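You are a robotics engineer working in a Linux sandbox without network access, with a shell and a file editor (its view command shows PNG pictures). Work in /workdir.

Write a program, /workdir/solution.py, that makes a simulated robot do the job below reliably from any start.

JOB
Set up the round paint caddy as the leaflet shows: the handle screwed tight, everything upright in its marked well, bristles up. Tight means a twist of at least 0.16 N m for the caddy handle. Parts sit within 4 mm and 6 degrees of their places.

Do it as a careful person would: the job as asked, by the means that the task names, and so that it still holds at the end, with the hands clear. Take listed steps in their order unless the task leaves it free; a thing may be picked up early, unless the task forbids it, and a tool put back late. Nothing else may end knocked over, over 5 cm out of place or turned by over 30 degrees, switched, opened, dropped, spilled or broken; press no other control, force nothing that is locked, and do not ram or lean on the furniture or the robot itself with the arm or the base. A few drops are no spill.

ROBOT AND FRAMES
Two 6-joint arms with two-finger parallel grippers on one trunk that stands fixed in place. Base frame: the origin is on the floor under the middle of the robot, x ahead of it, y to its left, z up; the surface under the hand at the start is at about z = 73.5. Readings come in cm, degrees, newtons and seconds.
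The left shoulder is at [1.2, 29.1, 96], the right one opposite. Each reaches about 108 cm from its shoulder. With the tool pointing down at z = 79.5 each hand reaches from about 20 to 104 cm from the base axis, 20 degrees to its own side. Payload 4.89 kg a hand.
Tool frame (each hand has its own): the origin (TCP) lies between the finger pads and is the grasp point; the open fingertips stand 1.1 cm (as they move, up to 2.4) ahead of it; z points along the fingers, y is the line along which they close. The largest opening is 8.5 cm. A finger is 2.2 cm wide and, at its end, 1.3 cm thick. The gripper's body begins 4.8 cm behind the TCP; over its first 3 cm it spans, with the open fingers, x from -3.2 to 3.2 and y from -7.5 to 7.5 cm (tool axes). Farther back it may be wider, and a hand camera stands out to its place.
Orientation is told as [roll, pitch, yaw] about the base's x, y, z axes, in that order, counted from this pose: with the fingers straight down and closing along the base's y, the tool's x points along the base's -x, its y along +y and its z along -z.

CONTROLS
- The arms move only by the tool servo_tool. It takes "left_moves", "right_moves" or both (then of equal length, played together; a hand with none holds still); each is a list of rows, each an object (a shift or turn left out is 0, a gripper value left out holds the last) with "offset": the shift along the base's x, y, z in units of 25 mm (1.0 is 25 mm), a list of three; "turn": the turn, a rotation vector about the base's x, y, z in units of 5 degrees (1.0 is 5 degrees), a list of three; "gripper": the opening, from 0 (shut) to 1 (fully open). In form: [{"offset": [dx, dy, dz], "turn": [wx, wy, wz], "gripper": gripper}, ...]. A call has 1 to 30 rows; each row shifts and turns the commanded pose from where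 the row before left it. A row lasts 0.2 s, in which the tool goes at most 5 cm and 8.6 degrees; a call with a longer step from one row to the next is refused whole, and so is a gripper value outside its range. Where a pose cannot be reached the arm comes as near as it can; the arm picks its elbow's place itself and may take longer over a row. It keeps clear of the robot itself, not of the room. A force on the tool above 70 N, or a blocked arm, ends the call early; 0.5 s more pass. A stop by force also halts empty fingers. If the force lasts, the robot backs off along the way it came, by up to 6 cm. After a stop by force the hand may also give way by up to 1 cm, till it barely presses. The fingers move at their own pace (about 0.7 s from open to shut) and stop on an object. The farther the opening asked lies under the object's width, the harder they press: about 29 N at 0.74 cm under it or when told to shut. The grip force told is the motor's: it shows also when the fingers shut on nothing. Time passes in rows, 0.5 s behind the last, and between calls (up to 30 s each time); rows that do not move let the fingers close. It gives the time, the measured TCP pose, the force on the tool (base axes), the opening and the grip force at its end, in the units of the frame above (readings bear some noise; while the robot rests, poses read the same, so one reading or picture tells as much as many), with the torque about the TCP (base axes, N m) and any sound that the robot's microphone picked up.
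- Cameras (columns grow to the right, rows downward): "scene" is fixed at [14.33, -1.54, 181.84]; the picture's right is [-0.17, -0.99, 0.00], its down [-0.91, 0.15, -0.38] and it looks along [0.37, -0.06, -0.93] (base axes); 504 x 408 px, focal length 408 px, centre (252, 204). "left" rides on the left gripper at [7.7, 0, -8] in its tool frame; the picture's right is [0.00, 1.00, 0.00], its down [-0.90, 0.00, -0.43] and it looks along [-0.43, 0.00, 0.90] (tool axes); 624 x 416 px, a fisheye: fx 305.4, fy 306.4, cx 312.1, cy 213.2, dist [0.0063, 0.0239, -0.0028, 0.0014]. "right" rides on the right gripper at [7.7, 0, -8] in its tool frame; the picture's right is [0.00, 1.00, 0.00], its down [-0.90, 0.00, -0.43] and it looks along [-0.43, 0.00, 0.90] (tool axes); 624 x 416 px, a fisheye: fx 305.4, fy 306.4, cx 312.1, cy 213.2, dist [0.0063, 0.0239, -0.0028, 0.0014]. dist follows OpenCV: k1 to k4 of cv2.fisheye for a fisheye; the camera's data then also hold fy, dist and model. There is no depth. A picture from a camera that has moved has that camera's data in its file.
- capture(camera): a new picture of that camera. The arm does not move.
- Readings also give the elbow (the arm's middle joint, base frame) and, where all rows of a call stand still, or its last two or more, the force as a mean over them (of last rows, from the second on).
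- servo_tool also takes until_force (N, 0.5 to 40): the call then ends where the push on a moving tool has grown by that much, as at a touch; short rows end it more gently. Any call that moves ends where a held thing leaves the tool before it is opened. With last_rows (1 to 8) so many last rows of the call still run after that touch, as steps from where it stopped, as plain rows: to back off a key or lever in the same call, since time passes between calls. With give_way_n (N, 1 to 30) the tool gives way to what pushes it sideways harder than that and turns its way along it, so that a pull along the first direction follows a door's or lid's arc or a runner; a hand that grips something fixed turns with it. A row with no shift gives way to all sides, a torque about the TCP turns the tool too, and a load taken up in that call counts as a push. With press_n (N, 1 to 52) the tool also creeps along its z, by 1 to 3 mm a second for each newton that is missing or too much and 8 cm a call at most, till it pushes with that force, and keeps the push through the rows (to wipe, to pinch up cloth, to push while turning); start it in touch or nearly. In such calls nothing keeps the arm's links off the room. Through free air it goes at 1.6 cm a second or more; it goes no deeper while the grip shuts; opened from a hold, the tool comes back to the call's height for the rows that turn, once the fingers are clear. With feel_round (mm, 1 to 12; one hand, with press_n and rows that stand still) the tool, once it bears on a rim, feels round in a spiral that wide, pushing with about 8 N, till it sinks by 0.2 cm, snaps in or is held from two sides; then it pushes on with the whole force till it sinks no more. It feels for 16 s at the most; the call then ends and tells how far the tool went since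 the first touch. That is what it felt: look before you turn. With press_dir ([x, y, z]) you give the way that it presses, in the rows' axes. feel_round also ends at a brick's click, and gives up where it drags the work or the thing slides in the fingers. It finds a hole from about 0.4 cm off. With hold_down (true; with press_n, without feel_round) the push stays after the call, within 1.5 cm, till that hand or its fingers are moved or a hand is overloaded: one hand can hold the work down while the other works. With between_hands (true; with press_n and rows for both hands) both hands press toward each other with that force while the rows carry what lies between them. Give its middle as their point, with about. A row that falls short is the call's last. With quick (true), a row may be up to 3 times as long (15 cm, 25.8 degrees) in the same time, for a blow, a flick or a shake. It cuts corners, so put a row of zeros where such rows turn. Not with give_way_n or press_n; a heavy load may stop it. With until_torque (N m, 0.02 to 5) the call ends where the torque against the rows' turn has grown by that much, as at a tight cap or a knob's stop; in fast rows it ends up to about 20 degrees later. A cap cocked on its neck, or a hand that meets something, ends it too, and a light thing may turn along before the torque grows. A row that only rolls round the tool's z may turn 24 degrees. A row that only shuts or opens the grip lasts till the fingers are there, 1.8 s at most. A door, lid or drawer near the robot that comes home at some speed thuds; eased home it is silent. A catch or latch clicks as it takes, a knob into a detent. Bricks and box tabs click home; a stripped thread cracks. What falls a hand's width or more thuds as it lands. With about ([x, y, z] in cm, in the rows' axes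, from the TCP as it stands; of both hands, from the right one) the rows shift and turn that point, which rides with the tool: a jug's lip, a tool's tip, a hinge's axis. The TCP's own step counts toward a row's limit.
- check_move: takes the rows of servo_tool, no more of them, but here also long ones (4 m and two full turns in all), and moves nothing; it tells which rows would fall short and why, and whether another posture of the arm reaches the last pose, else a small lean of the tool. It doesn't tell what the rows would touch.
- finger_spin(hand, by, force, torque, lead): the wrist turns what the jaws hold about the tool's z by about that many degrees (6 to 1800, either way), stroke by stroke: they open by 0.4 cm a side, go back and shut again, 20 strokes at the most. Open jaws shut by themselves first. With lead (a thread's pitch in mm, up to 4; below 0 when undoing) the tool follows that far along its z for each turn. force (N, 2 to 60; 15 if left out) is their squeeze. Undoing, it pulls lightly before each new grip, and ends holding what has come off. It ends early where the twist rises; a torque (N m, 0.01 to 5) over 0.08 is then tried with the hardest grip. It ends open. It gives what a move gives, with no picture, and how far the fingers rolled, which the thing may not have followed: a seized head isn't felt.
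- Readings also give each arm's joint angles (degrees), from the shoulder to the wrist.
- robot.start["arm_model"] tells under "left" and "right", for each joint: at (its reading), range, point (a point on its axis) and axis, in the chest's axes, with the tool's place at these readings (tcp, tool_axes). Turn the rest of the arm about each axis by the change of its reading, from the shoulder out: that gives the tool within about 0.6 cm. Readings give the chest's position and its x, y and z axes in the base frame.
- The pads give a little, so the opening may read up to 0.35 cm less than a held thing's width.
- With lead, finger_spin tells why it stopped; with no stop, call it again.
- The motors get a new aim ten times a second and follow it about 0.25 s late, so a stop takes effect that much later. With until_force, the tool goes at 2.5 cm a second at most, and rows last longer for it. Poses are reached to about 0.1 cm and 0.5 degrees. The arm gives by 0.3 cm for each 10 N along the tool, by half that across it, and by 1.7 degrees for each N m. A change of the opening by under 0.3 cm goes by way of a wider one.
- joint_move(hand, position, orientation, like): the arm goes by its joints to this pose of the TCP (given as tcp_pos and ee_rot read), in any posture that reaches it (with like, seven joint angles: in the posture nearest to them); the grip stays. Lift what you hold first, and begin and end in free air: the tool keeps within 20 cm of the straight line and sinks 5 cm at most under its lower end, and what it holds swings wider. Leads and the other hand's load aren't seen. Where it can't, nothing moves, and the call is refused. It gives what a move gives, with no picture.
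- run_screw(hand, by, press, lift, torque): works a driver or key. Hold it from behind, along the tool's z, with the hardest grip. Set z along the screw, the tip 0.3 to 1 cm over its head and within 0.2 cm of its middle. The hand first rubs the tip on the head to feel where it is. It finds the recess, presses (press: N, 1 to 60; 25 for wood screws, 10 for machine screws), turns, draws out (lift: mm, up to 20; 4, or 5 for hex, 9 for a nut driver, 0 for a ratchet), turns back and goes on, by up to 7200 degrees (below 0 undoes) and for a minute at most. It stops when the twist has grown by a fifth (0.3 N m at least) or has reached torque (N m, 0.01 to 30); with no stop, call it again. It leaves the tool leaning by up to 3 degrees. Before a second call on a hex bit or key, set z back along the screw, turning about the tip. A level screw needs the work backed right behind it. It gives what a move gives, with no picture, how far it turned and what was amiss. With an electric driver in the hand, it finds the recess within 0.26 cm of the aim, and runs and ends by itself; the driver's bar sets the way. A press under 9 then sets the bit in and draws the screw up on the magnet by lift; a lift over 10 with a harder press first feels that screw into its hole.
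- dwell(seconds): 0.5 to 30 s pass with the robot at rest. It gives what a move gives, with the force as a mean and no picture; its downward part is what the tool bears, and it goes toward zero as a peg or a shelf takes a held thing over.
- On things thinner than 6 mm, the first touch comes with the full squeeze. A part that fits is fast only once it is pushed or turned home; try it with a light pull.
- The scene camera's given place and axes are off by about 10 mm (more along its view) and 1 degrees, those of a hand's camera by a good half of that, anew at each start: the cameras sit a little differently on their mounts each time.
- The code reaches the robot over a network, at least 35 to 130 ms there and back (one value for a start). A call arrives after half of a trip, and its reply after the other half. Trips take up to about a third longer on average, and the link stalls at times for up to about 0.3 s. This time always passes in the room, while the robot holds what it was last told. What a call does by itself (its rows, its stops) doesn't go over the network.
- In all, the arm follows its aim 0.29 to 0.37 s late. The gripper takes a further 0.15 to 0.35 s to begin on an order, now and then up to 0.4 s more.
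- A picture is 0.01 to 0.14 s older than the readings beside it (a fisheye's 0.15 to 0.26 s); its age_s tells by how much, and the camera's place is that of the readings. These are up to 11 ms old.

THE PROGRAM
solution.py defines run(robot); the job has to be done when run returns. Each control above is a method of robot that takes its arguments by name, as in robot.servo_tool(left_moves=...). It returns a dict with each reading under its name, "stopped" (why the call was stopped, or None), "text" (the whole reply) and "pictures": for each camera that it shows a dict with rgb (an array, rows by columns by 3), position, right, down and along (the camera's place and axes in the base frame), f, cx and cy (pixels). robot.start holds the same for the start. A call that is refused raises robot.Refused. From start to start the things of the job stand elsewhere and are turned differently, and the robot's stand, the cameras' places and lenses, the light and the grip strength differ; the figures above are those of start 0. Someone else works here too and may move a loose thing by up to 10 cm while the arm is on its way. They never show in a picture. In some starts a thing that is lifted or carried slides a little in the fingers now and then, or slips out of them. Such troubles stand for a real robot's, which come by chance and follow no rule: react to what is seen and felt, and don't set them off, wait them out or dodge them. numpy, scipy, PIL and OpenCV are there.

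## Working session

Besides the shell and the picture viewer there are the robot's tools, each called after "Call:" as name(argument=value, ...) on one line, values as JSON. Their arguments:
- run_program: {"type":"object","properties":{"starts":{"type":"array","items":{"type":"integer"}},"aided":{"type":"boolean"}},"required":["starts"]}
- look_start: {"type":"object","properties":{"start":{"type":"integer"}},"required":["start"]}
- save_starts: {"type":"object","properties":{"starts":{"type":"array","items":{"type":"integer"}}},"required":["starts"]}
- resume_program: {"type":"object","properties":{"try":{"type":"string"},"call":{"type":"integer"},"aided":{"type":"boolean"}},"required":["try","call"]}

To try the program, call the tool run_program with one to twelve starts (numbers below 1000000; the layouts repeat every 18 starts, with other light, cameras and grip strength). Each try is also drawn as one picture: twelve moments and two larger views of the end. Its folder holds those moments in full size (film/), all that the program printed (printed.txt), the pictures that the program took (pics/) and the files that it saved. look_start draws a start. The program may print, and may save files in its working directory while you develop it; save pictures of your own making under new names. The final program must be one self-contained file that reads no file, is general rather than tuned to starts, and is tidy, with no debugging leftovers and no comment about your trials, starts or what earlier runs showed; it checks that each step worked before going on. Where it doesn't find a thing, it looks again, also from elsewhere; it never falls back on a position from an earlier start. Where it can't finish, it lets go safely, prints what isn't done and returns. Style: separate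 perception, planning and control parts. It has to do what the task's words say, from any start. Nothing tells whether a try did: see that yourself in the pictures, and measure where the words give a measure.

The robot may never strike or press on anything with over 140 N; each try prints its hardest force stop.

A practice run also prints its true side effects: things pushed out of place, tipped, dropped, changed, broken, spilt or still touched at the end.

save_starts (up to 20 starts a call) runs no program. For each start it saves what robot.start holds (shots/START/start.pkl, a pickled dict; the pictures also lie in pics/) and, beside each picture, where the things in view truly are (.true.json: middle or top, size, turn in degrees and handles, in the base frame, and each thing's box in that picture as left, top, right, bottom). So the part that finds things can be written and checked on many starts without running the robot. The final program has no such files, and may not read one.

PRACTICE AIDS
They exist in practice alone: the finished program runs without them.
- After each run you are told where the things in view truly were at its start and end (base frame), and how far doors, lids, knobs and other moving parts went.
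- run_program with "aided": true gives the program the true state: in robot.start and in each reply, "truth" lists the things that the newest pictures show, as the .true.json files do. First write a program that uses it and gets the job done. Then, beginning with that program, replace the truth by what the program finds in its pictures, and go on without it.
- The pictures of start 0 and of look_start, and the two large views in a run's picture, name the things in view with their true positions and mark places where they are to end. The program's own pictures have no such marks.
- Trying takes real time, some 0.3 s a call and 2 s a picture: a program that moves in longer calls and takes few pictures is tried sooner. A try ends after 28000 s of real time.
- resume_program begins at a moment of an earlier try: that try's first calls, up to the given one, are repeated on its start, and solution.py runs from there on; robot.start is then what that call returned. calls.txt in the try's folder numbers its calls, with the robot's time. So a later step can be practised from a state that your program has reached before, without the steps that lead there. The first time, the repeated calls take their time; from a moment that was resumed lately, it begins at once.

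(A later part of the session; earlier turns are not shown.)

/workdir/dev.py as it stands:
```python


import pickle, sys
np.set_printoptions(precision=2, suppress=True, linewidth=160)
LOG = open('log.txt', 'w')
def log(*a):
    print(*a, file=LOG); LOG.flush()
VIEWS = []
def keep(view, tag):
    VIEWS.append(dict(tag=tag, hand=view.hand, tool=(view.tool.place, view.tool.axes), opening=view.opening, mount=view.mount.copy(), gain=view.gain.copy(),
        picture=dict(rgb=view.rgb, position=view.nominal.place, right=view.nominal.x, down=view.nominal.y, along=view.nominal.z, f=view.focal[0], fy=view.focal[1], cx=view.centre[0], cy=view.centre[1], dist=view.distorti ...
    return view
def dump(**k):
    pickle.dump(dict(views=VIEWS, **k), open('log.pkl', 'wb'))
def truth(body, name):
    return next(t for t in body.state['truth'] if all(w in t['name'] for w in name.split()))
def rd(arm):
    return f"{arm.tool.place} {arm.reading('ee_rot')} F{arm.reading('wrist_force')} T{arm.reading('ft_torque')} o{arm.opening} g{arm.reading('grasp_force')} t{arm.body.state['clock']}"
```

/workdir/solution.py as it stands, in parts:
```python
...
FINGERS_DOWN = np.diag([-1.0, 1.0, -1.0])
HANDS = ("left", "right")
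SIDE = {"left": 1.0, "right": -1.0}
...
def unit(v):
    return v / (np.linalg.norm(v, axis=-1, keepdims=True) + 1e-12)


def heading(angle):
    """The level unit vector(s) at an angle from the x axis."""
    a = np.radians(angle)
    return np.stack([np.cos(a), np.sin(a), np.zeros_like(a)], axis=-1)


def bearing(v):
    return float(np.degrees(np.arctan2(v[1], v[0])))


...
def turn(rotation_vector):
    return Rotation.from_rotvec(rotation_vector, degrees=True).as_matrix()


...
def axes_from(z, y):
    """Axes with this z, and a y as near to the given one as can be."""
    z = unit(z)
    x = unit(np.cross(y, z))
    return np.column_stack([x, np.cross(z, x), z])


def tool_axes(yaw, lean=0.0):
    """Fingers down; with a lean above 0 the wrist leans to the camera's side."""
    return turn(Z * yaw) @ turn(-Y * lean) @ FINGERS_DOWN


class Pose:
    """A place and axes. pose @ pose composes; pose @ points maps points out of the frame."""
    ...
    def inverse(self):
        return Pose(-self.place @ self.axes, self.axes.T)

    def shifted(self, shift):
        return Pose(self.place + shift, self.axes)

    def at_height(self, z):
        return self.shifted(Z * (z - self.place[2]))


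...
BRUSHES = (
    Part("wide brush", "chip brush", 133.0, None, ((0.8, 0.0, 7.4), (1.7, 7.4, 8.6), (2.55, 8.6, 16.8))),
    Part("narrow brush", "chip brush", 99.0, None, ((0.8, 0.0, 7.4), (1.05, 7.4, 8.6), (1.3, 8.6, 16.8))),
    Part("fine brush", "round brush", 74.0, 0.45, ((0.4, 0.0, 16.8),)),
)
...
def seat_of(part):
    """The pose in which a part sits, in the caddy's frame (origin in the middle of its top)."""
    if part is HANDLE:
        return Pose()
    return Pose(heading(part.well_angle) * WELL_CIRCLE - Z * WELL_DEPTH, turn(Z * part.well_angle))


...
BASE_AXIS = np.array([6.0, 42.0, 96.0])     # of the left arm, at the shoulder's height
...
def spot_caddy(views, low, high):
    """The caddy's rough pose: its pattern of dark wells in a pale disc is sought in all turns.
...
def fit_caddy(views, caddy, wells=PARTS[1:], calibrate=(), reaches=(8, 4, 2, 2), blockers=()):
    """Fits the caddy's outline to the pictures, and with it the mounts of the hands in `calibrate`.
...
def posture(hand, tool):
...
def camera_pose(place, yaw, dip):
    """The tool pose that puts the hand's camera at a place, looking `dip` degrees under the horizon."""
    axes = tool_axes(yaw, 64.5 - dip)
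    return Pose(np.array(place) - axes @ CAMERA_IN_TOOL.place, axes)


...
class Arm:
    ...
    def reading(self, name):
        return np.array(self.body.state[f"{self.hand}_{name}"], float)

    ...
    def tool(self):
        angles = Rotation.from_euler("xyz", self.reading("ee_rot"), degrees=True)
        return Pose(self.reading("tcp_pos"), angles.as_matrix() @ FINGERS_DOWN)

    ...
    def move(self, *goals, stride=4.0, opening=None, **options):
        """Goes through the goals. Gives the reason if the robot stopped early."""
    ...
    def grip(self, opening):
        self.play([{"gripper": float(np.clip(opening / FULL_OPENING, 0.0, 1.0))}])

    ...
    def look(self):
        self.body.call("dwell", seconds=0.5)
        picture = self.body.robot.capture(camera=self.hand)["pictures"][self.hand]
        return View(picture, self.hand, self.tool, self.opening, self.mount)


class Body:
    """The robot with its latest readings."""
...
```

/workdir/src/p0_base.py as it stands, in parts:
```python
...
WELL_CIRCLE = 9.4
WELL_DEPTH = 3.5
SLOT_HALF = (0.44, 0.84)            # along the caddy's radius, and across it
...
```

```bash
cd /workdir; cat runs/008*/log.txt | cut -c1-420
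```

```text
held gold metallic [65.03 47.39 83.68] [0. 0. 0.] F[0.2 1.  0. ] T[ 0.03 -0.02  0.03] o2.8 g30.4 t9.5
[ 0.03 -0.09 10.18]
weight [ 0.06 -0.05 -0.47]
(0, 0) [ 0.11 -0.05  0.81] [ 0.04 -0.12 -3.19] True [-0.4  1.3  0.7] [0.   0.01 0.  ]
(0.1, 0) [0.07 0.05 0.66] [ 0.09  0.   -1.49] False [-0.1  0.3 -1.1] [-0.01 -0.04 -0.05]
(0.17, 0) [ 0.16 -0.01  0.73] [ 0.19  0.04 -1.45] False [-0.7 -0.9 -0.2] [-0.02  0.01  0.02]
(0.25, 0) [ 0.24 -0.04  0.69] [ 0.22  0.04 -1.47] False [-1.  -0.5 -0.9] [-0.07  0.01  0.  ]
(0.4, 0) [0.44 0.08 0.79] [ 0.31  0.02 -1.41] False [ 0.6 -0.6 -1.2] [0.01 0.07 0.01]
(-0.12, 0) [-0.12  0.02  0.81] [-0.03 -0.03 -0.04] True [0.6 0.3 1. ] [ 0.   -0.03 -0.03]
    press [-0.03 -0.01 -0.04] [-0.11 -1.08  4.13] [-0.09  0.09  0.01] [-0.2  0.   0. ]
(-0.2, 0) [-0.21  0.03  0.45] [-0.2   0.02 -0.04] True [-0.8  0.1  0.9] [0.03 0.03 0.05]
    press [-0.19  0.02 -0.05] [-0.54  0.12  4.12] [0.1  0.1  0.02] [0.1 0.1 0. ]
(0, 0.12) [-0.07  0.13  0.5 ] [-0.04  0.14 -0.01] True [-0.6  0.3  0.6] [ 0.08  0.02 -0.01]
    press [-0.05  0.14 -0.01] [0.   0.47 4.03] [ 0.14 -0.01  0.  ] [0.2 0.  0. ]
(0, 0.2) [-0.06  0.12  0.41] [-0.06  0.14 -0.02] True [-0.1  0.8  0.8] [ 0.   -0.05 -0.03]
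    press [-0.02  0.16 -0.03] [-0.57  0.28  4.45] [0.11 0.05 0.01] [-0.1 -0.2  0. ]
(0, -0.2) [ 0.   -0.2   0.45] [-0.04 -0.26 -0.06] True [-0.1  0.2  0.1] [0.   0.   0.01]
    press [-0.02 -0.28 -0.07] [-0.57  0.41  4.24] [-0.03  0.1   0.01] [-0.3  0.2 -0.1]
(0, -0.4) [-0.09 -0.36  0.44] [-0.07 -0.34 -0.04] True [-0.1  0.5 -0.2] [-0.01 -0.01 -0.01]
    press [-0.07 -0.35 -0.05] [-0.22  1.02  4.37] [-0.02  0.04 -0.02] [ 0.  -0.1 -0.1]
feel [ 0.32 -0.19 -0.12] [61.97  5.4  87.96] [ 0.9 -0.3  1.6] F[2.6 4.9 9.9] T[ 0.37 -0.15  0.01] o2.8 g30.7 t104.2 .0001, 1.0]] None
down [ 0.28 -0.27 -0.1 ] [61.93  5.38 87.98] [ 0.6 -0.3  1.6] F[0.3 1.1 2.5] T[ 0.01 -0.07 -0.01] o2.8 g30.2 t105.6
{'name': 'sealed gold metallic bottle', 'centre': [66.0, 6.2, 79.6], 'size': [3.5, 3.5, 10.2], 'yaw': 99.0, 'tilt': 90, 'foot_top_z': [77.3, 82.0]} [61.67  5.67 77.9 ] {'name': 'round paint caddy', 'centre': [70.0, 10.1, 76.3], 'size': [26.4, 26.4, 5.7], 'yaw': -92.0, 'tilt': 0, 'foot_top_z': [73.5, 79.2]}
held beaker [65.22 57.45 79.35] [-0.3  0.3  0. ] F[-0.1  0.4 -0.2] T[-0.03  0.01 -0.02] o4.82 g30.6 t119.9
[-0.11  0.08  5.85]
weight [ 0.01 -0.15 -0.11]
(0, 0) [ 0.06 -0.31  0.63] [-0.   -0.08 -0.45] True [-0.1  0.6  1.3] [0.01 0.   0.02]
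(0.15, 0) [ 0.15 -0.08  0.66] [ 0.15 -0.06 -1.48] False [ 0.  -0.2  0.8] [ 0.03  0.03 -0.02]
(-0.15, 0) [-0.11 -0.12  0.79] [-0.17 -0.16 -0.02] True [0.3 0.1 0.2] [0.   0.01 0.01]
    press [-0.17 -0.17 -0.03] [-0.57  0.64  4.96] [-0.09  0.12 -0.03] [-0.2  0.5  0. ]
(0, 0.25) [-0.05  0.31  0.32] [ 0.02  0.24 -0.42] True [ 1.4 -1.1  0.8] [-0.02  0.   -0.01]
    press [ 0.01  0.25 -0.42] [ 0.08 -2.49  5.3 ] [-0.06  0.06 -0.02] [-0.3  0.2  0. ]
feel [-0.08 -0.04 -3.2 ] [75.71  2.77 80.55] [ 0.2 -0.1  2. ] F[-0.5 -0.1  0.8] T[-0.03  0.06  0.  ] o4.82 g30.4 t167.5 1.0]]
stopped in row 5 (left hand): it sank and bears again, or is held from two sides; the commanded pose is now the measured one stopped in row 5 (left hand): it sank and bears again, or is held from two sides; the commanded pose is now the measured one
down [-0.02  0.01 -3.2 ] [75.76  2.82 80.55] [ 0.2 -0.2  2. ] F[-0.1  0.1  1. ] T[-0.03 -0.04  0.03] o4.82 g30.8 t168.9
{'name': 'blue mixing beaker', 'centre': [75.9, 2.8, 77.5], 'size': [5.0, 5.0, 5.6], 'yaw': -164.0, 'tilt': 0, 'foot_top_z': [74.7, 80.3]} [75.91  2.91 77.9 ] {'name': 'round paint caddy', 'centre': [69.9, 10.1, 76.3], 'size': [26.4, 26.4, 5.7], 'yaw': -93.0, 'tilt': 0, 'foot_top_z': [73.5, 79.2]}
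held flake [68.58 32.08 80.74] [0.1 0.  0. ] F[ 0.9 -0.7  0.7] T[-0.02  0.   -0.02] o4.15 g30.2 t182.6
[-0.02  0.01  7.24]
weight [ 0.22 -0.07 -1.  ]
(0, 0) [-0.11 -0.1   0.64] [-0.04  0.03 -3.21] True [ 0.3 -0.1  0.5] [0.   0.01 0.01]
(0.15, 0) [ 0.21 -0.01  0.67] [ 0.1  -0.05 -1.36] False [-2.3 -1.1 -0.2] [-0.09  0.14 -0.04]
(-0.15, 0) [-0.13  0.02  0.76] [-0.1  -0.02 -1.41] False [ 0.5 -0.3 -2. ] [-0.01 -0.02  0.01]
(0, 0.25) [0.17 0.21 0.72] [-0.01  0.13 -0.22] True [-0.2 -2.4 -0.3] [-0.17 -0.03 -0.01]
    press [-0.02  0.07 -0.31] [-1.19 -4.44  3.6 ] [-0.23  0.08  0.01] [-0.3  0.1  0. ]
feel [-0.23  0.02 -3.16] [70.2   0.54 81.98] [1.9 0.8 1.5] F[1.  0.4 1.3] T[-0.02  0.05  0.04] o4.15 g30.5 t236.2 topped in row 5 (left hand): it sank and bears again, or is held from two sides; the commanded pose is now the measured one stopped in row 5 (left hand): it sank and bears again, or is held from two sides; the commanded pose is now the measured one
down [-0.19  0.02 -3.18] [70.23  0.54 81.96] [1.9 0.7 1.5] F[0.3 0.1 0.9] T[-0.06 -0.03 -0.02] o4.15 g30.8 t237.6
{'name': 'sealed flake pot', 'centre': [70.3, 0.7, 78.0], 'size': [4.4, 4.4, 6.6], 'yaw': -97.0, 'tilt': 0, 'foot_top_z': [74.7, 81.3]} [70.34  0.77 77.9 ] {'name': 'round paint caddy', 'centre': [69.9, 10.1, 76.3], 'size': [26.4, 26.4, 5.7], 'yaw': -93.0, 'tilt': 0, 'foot_top_z': [73.5, 79.2]}
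```

```bash
cd /workdir; sed -i 's/^WELL_DEPTH = 3.5/WELL_DEPTH = 3.2/' src/p0_base.py; ls runs/008*/pics/*.png runs/008*/film | tr '\n' ' '; P=(runs/008*/pics/0[0-9][1-9]_left.png runs/008*/pics/1*_left.png); python3 vz.py v/a.png 3 1 $(ls runs/007*/pics/*_right.png | tail -3) $(ls runs/008*/pics/*_left.png | sed -n '2,4p;6p;9p;10p')
```

```text
runs/008_start1/pics/000_left.png runs/008_start1/pics/000_right.png runs/008_start1/pics/000_scene.png runs/008_start1/pics/005_left.png runs/008_start1/pics/014_left.png runs/008_start1/pics/074_left.png runs/008_start1/pics/078_left.png runs/008_start1/pics/088_left.png runs/008_start1/pics/114_left.png runs/008_start1/pics/118_left.png runs/008_start1/pics/126_left.png runs/008_start1/pics/150_left.png  runs/008_start1/film: 00_0s.png 01_20s.png 02_32s.png 03_49s.png 04_66s.png 05_77s.png 06_110s.png 07_123s.png 08_147s.png 09_177s.png 10_205s.png 11_242s.png 
```

View /workdir/v/a.png

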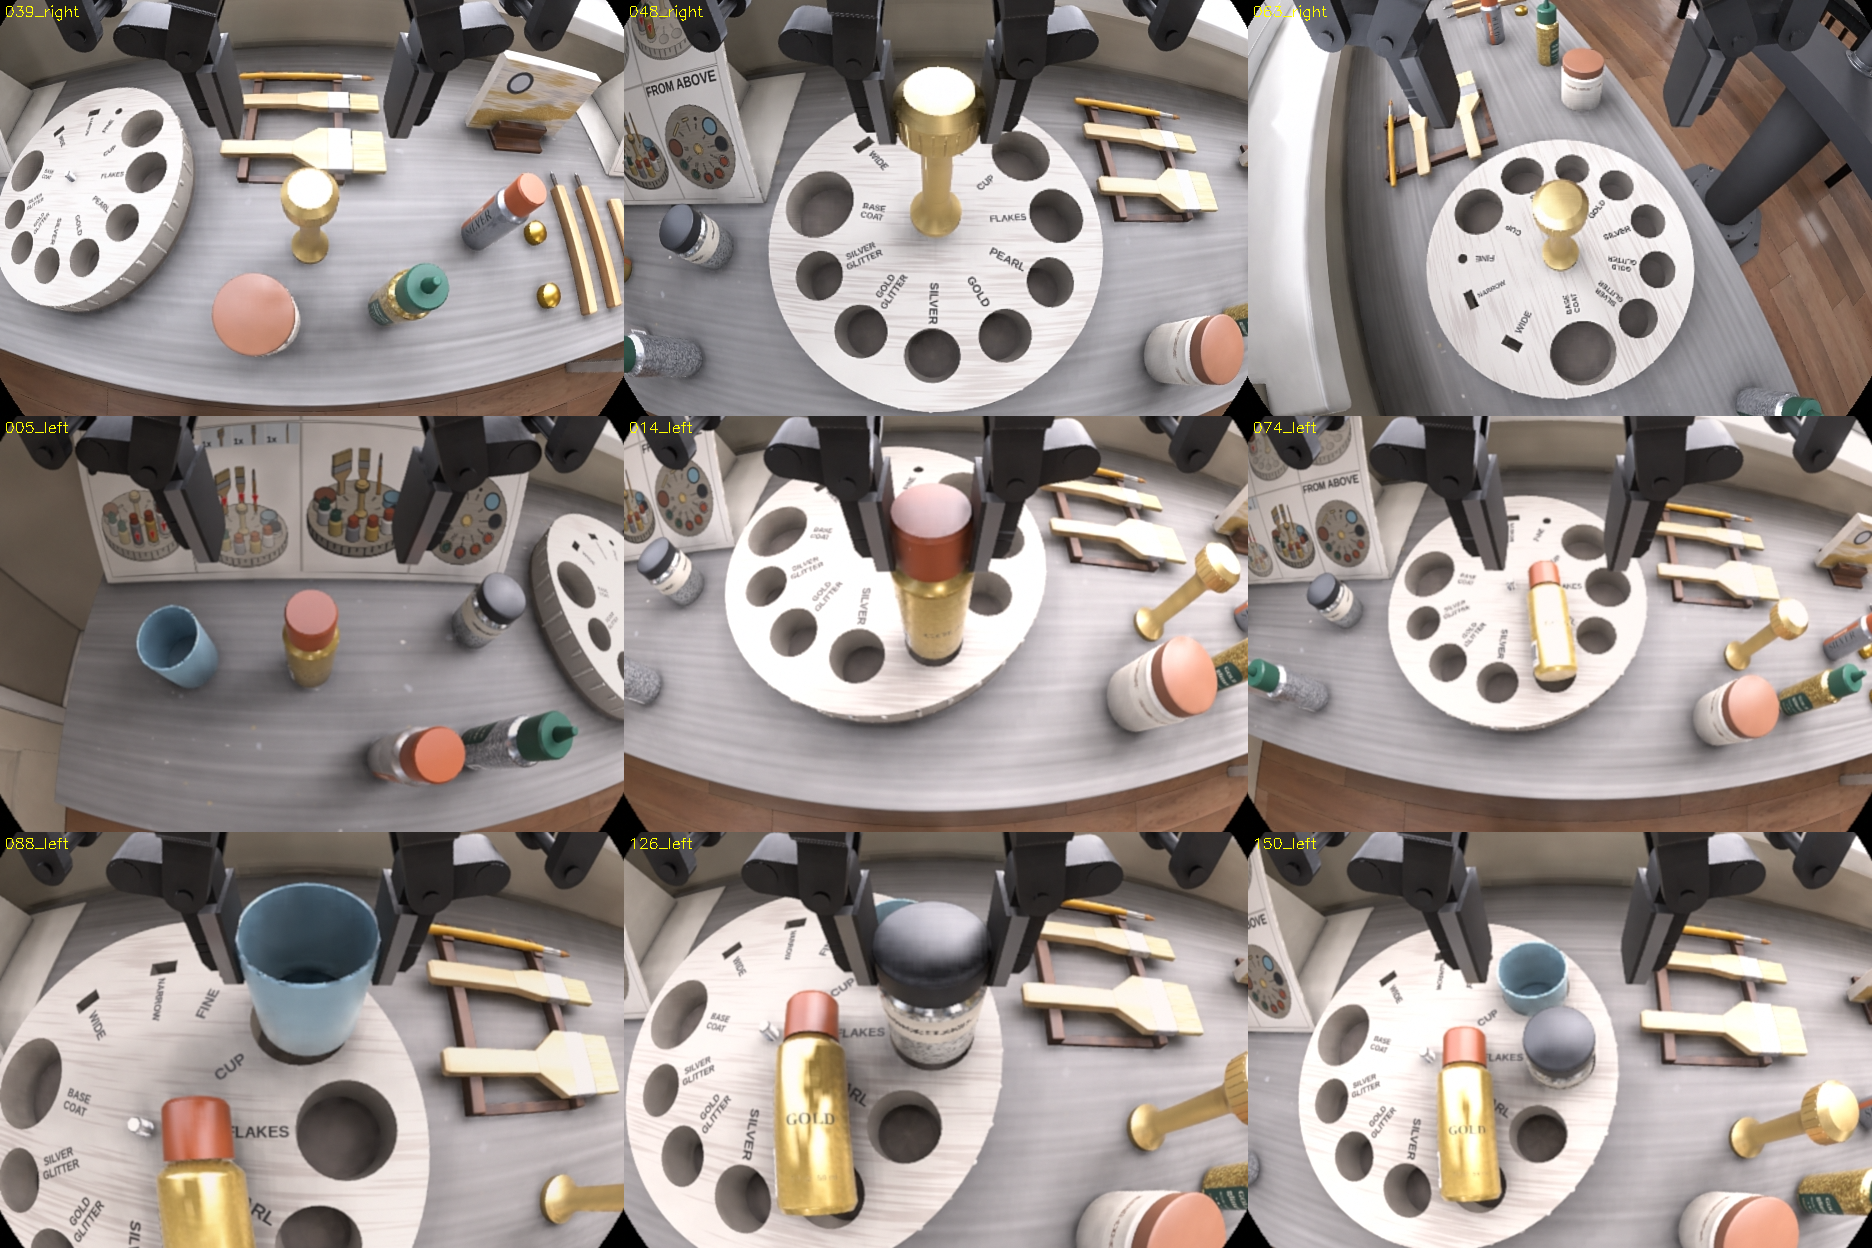

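```bash
cd /workdir
cat > exp3.py <<'E'
def survey(body):
    L,R=body.arms['left'],body.arms['right']
    for a in (L,R):
        a.move(a.aim.at_height(107),Pose((50,SIDE[a.hand]*45,107),FINGERS_DOWN))
    views=[]
    for a in (L,R):
        s=SIDE[a.hand]
        if a is L:
            a.move(camera_pose((52,s*8,114),0,68)); v=keep(a.look(),'first'); views.append(v)
            caddy,m=spot_caddy([v],(48,-25),(95,25)); log('spot',caddy.place,bearing(caddy.x),m)
        c=caddy.place
        for off,yaw,dip,tag in (((-11,0,20),0,60,'calib'),((-8,-s*10,24),s*60,58,'calib'),((-8,s*10,24),-s*60,58,'calib'),((-4,s*27,36),0,84,'survey'),((-24,s*20,32),0,58,'survey'),((-22,s*42,34),0,62,'survey')):
            g=camera_pose(c+off,yaw,dip); p=posture(a.hand,g)
            while not posture(a.hand,g).usable: g=g.shifted(2*unit((BASE_AXIS*(1,s,1)-g.place)*(1,1,0))*(1 if p.stretch>50 else -1))
            log(a.move(g),p.stretch); views.append(keep(a.look(),tag))
        a.move(Pose((50,s*45,107),FINGERS_DOWN))
        caddy,q=fit_caddy(views,caddy,calibrate=HANDS[:1+(a is R)],reaches=(20,14,8,5,3,2)); log(caddy.place,bearing(caddy.x),q,L.mount,R.mount)
    return caddy
def grasp(s,lean,az): return Pose(Z*s,turn(Z*az)@tool_axes(0,lean))
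def run(robot):
    body=Body(robot); L,R=body.arms['left'],body.arms['right']
    T0=robot.start['truth']
    caddy=survey(body)
    dump(truth=T0,caddy=(caddy.place,caddy.axes),mounts={h:body.arms[h].mount for h in HANDS})
    if abs(caddy.place[0]-70)+abs(caddy.place[1]-10)>1: return
    for part,roll in zip(BRUSHES,(0,0,28)):
        t=next(t for t in T0 if part.name.split()[0] in t['name'])
        a=heading(t['yaw']-90); P=Pose(np.array(t['centre'])-8.4*a,axes_from(a,np.cross(a,-Z)))
        log(P.axes)
        g1=grasp(6.0,90,0); src=P@Pose((0,0,0),turn(Z*roll))
        if (src@g1).z[0]<-0.01: src=P@Pose((0,0,0),turn(-Z*roll))
        g1=g1@Pose(-Z*(1.7 if roll==0 else 1.9))
        g=src@g1; log(g.place,g.axes)
        pre=g@Pose(-Z*9)
        R.move(pre.at_height(100),opening=2.8 if roll==0 else 1.6); R.move(pre); keep(R.look(),'bhover')
        log(R.move(g,stride=0.5,until_force=6),rd(R)); R.grip(0); log('held',rd(R)); keep(R.look(),'bheld')
        R.move(g.shifted(Z*1.5),g.shifted((-9,0,6)),g.shifted((-14,0,18)),stride=1.5); keep(R.look(),'bheld'); log(truth(body,part.name.split()[0]))
        a=unit(Y+Z); H=Pose(np.array([62,-18,90]),axes_from(a,np.cross(a,unit(Y-Z))))
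        log(R.move(H@g1,stride=2.5),rd(R)); keep(R.look(),'bheld');log(truth(body,part.name.split()[0]))
        H=R.tool@g1.inverse()
        g2=min((grasp(12.9,0,az) for az in(90,-90)),key=lambda g:(H@g).x[0])
        pre=H@g2@Pose(-Z*9)
        L.move(pre.at_height(107),opening=3); L.move(pre); keep(L.look(),'recv'); log(L.move(H@g2,stride=.5,until_force=5),rd(L)); L.grip(0); log(rd(L),rd(R))
        R.grip(4); R.move(R.aim@Pose(-Z*8),stride=1.5); keep(R.look(),'side'); keep(L.look(),'own'); log(truth(body,part.name.split()[0]),(L.tool@g2.inverse()@(Z*8.4)))
        R.move(R.aim.at_height(107),Pose((50,-45,107),FINGERS_DOWN))
        seat=caddy@seat_of(part); seats=[seat,seat@Pose((0,0,0),turn(Z*180))]
        seat=min(seats,key=lambda s:(s@g2).x[1]); up=(seat@g2).shifted(Z*3.9)
        L.move(L.aim.at_height(106),up.at_height(106),up,stride=2.5); keep(L.look(),'over')
        mouth=seat.place+Z*3.2
        for o in ((0,0),(.12,0),(-.12,0),(0,.12),(0,-.12),(.12,.12),(-.12,.12),(.12,-.12),(-.12,-.12),(0,.25),(0,-.25)):
            u=up.shifted(seat.axes@(*o,0)); L.move(u)
            s=L.move(u.shifted(-5.2*Z),stride=0.25,until_force=3); e=(L.tool@g2.inverse()).place-mouth; log(o,e@seat.axes,bool(s),L.reading('wrist_force'))
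            if e[2]<-2: break
            L.move(u)
        L.grip(2.2); L.move(L.aim.shifted(Z*8),stride=1.5); keep(L.look(),'after'); log(truth(body,part.name.split()[0]),mouth)
        L.move(L.aim.at_height(107),Pose((50,45,107),FINGERS_DOWN))
    dump(truth=T0,caddy=(caddy.place,caddy.axes),mounts={h:body.arms[h].mount for h in HANDS})
E
cat src/p0* src/p1* src/p2* src/p3* dev.py exp3.py > solution.py; python3 -m py_compile solution.py
```

```text
(no output)
```

Call:
run_program(starts=[1], aided=true)

```text
start 1: the program ran to its end; ended at 291 s after 161 calls; force stops 0; side effects: none; picture: runs/009_start1/film.png
truly, at the start (base frame, cm): round paint caddy middle [70.0, 10.1, 76.3], turned -92.0 degrees; sealed base coat jar middle [57.9, -11.2, 77.2], turned 10.0 degrees; sealed silver glitter bottle middle [57.5, 33.5, 79.3], turned 127.0 degrees; sealed gold glitter bottle middle [59.0, -21.6, 79.3], turned -149.0 degrees; sealed silver metallic bottle middle [65.4, -31.7, 78.6], turned 179.0 degrees; sealed gold metallic bottle middle [65.0, 47.3, 78.6], turned 63.0 degrees; sealed pearl metallic bottle middle [57.5, 41.2, 78.6], turned -107.0 degrees; sealed flake pot middle [68.6, 32.1, 76.8], turned -98.0 degrees; blue mixing beaker middle [65.3, 57.5, 76.3], turned -167.0 degrees; fine detail brush middle [85.6, -14.6, 75.1], turned -2.0 degrees; narrow chip brush middle [81.1, -14.4, 75.1], turned -2.0 degrees; wide chip brush middle [74.3, -14.1, 75.1], turned -2.0 degrees; caddy handle middle [64.8, -14.9, 79.1], turned 82.0 degrees; leaflet middle [83.1, 48.2, 86.8], turned -90.0 degrees; little moon picture middle [79.5, -41.5, 79.8], turned -90.0 degrees; brass knob middle [65.0, -39.5, 74.4], turned 90.0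 degrees
truly, at the end (base frame, cm): round paint caddy middle [70.0, 10.1, 76.3], turned -92.0 degrees; sealed base coat jar middle [57.8, -11.1, 77.2], turned 10.0 degrees; sealed silver glitter bottle middle [57.5, 33.5, 79.3], turned 127.0 degrees; sealed gold glitter bottle middle [59.0, -21.6, 79.3], turned -149.0 degrees; sealed silver metallic bottle middle [65.4, -31.7, 78.6], turned 179.0 degrees; sealed gold metallic bottle middle [65.0, 47.3, 78.6], turned 63.0 degrees; sealed pearl metallic bottle middle [57.5, 41.2, 78.6], turned -107.0 degrees; sealed flake pot middle [68.6, 32.1, 76.8], turned -98.0 degrees; blue mixing beaker middle [65.3, 57.5, 76.3], turned -167.0 degrees; fine detail brush middle [78.9, 7.2, 83.1], turned -139.0 degrees; narrow chip brush middle [79.3, 11.2, 83.1], turned -83.0 degrees; wide chip brush middle [77.1, 16.2, 83.1], turned -49.0 degrees; caddy handle middle [61.6, -13.9, 79.1], turned 75.0 degrees; brass knob middle [58.0, -39.5, 74.4], turned 90.0 degrees; easel mast middle [64.0, -45.5, 74.2], turned -90.0 degrees; easel mast middle [64.0, -50.5, 74.2], turned -90.0 degrees
```

```bash
cd /workdir; cat runs/009*/log.txt | grep -v '^None [0-9.]*$' | grep -v '^ *\[\[\|^ \[' | cut -c1-260; python3 vz.py v/a.png 4 0.75 $(ls runs/009*/pics/*t.png | tail -27 | sed -n '1p;2p;5,9p;15,17p;19,20p;23,26p')
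```

```text
spot [69.6 10.6 77.9] -90.00000000000001 0.7512752413749695
[69.9  10.11 77.9 ] -92.23339641130357 0.9957356076759062 [-0.06 -0.2   1.12 -0.57 -0.34 -0.38] [0. 0. 0. 0. 0. 0.]
[69.91 10.14 77.9 ] -92.21321263371941 0.9829610868063551 [-0.04 -0.19  1.13 -0.55 -0.33 -0.39] [ 0.24 -0.68 -0.11 -0.25 -0.41  0.61]
[ 74.38 -11.7   76.8 ] [[ 0.03  1.    0.  ]
None [ 74.44 -11.69  76.84] [  0.1  -0.1 -92.3] F[ 0.6  0.1 -1. ] T[0.02 0.   0.01] o2.82 g0.0 t74.7
held [ 74.44 -11.69  76.84] [  0.1  -0.1 -92.3] F[-0.6 -0.4  0.2] T[-0.01 -0.02 -0.02] o1.6 g31.0 t76.0
{'name': 'wide chip brush', 'centre': [60.4, -14.1, 93.1], 'size': [5.1, 0.9, 16.8], 'yaw': -2.0, 'tilt': 90, 'foot_top_z': [92.6, 93.6]}
None [ 62.05 -15.15  95.35] [  0.  -45.2  90. ] F[-0.2 -0.5 -0.6] T[-0.04  0.02  0.01] o1.6 g30.2 t89.6
{'name': 'wide chip brush', 'centre': [62.1, -12.2, 95.8], 'size': [5.1, 0.9, 16.8], 'yaw': 180.0, 'tilt': 45, 'foot_top_z': [89.5, 102.1]}
None [62.15 -9.21 98.93] [-45.    0.   -0.3] F[-1.  -0.1 -0.2] T[ 0.03 -0.02  0.02] o2.96 g0.0 t101.4
[62.15 -9.2  98.92] [-44.8   0.   -0.3] F[ 0.4  0.6 -0.6] T[0.12 0.04 0.03] o0.89 g30.5 t102.7 [ 62.05 -15.17  95.37] [ -0.1 -45.1  89.9] F[-0.6 -0.2  0. ] T[-0.05 -0.05  0.04] o1.6 g30.1 t102.7
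{'name': 'wide chip brush', 'centre': [62.1, -12.3, 95.9], 'size': [5.1, 0.9, 16.8], 'yaw': 180.0, 'tilt': 45, 'foot_top_z': [89.6, 102.1]} [ 62.14 -12.39  95.75]
(0, 0) [-0.05  0.03 -3.38] True [0.2 0.7 0.6]
{'name': 'wide chip brush', 'centre': [77.1, 16.2, 83.1], 'size': [5.1, 0.9, 16.8], 'yaw': -49.0, 'tilt': 0, 'foot_top_z': [74.7, 91.5]} [77.03 16.28 77.9 ]
[ 81.18 -12.    76.8 ] [[ 0.03  1.    0.  ]
None [ 81.02 -11.92  76.78] [  0.    0.1 -91.9] F[ 0.6 -0.4 -0.1] T[0.01 0.   0.  ] o2.75 g0.1 t148.9
held [ 81.02 -11.92  76.8 ] [  0.    0.1 -91.9] F[ 0.3  0.1 -0.3] T[ 0.01 -0.01  0.01] o1.6 g30.4 t150.5
{'name': 'narrow chip brush', 'centre': [67.0, -14.4, 93.1], 'size': [2.6, 0.9, 16.8], 'yaw': -2.0, 'tilt': 90, 'foot_top_z': [92.6, 93.6]}
None [ 61.82 -14.73  95.24] [  0.1 -45.1  90. ] F[-0.3 -0.9 -0.9] T[0.02 0.02 0.  ] o1.6 g31.2 t164.1
{'name': 'narrow chip brush', 'centre': [61.8, -11.8, 95.8], 'size': [2.6, 0.9, 16.8], 'yaw': -180.0, 'tilt': 45, 'foot_top_z': [89.5, 102.1]}
None [62.02 -8.8  98.82] [-45.2   0.4  -0.1] F[-0.3  0.3 -0.2] T[0.03 0.03 0.01] o2.96 g0.1 t176.0
[62.02 -8.8  98.82] [-45.    0.4  -0.1] F[-0.6  0.7 -0.3] T[ 0.07 -0.03 -0.01] o0.88 g30.5 t177.5 [ 61.83 -14.73  95.24] [  0.1 -45.   89.9] F[-0.4 -0.1 -0.9] T[-0.09 -0.02  0.01] o1.6 g30.7 t177.5
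{'name': 'narrow chip brush', 'centre': [61.8, -11.8, 95.8], 'size': [2.6, 0.9, 16.8], 'yaw': -180.0, 'tilt': 45, 'foot_top_z': [89.6, 102.1]} [ 61.99 -11.99  95.65]
(0, 0) [-0.26  0.36 -0.26] True [-1.1  0.4 -0.5]
(0.12, 0) [ 0.15  0.02 -0.22] True [ 0.2 -0.2 -0.2]
(-0.12, 0) [-0.09 -0.08 -3.44] True [0.2 1.  0.8]
{'name': 'narrow chip brush', 'centre': [79.3, 11.2, 83.1], 'size': [2.6, 0.9, 16.8], 'yaw': -83.0, 'tilt': 0, 'foot_top_z': [74.7, 91.5]} [79.25 11.25 77.9 ]
[ 84.79 -12.17  76.78] [[ 0.03  0.88  0.47]
None [ 84.58 -11.93  76.62] [ 28.2  -0.1 -91.7] F[-0.4 -1.   1.1] T[ 0.03 -0.01 -0.05] o1.57 g0.0 t230.1
held [ 84.58 -11.93  76.66] [ 28.3   0.  -91.7] F[1.5 0.1 1.5] T[ 0.02 -0.06  0.02] o0.8 g30.7 t231.4
{'name': 'fine detail brush', 'centre': [71.5, -14.6, 93.0], 'size': [0.8, 0.8, 16.8], 'yaw': -2.0, 'tilt': 90, 'foot_top_z': [92.6, 93.5]}
None [ 61.8  -14.91  95.22] [ -0.5 -45.1  90.8] F[-0.3  0.2  0.2] T[0.01 0.02 0.  ] o0.8 g30.8 t244.7
{'name': 'fine detail brush', 'centre': [61.8, -11.8, 95.8], 'size': [0.8, 0.8, 16.8], 'yaw': 159.0, 'tilt': 45, 'foot_top_z': [89.5, 102.1]}
None [61.69 -8.8  98.77] [-45.2  -0.6   0.4] F[-0.2 -0.3  0.4] T[ 0.   -0.03  0.05] o2.96 g0.1 t256.7
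[61.68 -8.8  98.76] [-45.2  -0.5   0.4] F[0.3 0.6 0.2] T[-0.02 -0.02 -0.03] o0.83 g31.5 t258.2 [ 61.79 -14.89  95.23] [ -0.5 -45.   90.8] F[-0.6  0.6 -0.6] T[-0.03 -0.03  0.03] o0.8 g30.9 t258.2
{'name': 'fine detail brush', 'centre': [61.8, -11.8, 95.8], 'size': [0.8, 0.8, 16.8], 'yaw': 158.0, 'tilt': 45, 'foot_top_z': [89.5, 102.1]} [ 61.74 -12.    95.59]
(0, 0) [-0.09  0.19 -3.5 ] True [1.1 0.1 0. ]
{'name': 'fine detail brush', 'centre': [78.9, 7.2, 83.1], 'size': [0.8, 0.8, 16.8], 'yaw': -139.0, 'tilt': 0, 'foot_top_z': [74.7, 91.5]} [78.84  7.2  77.9 ]
```

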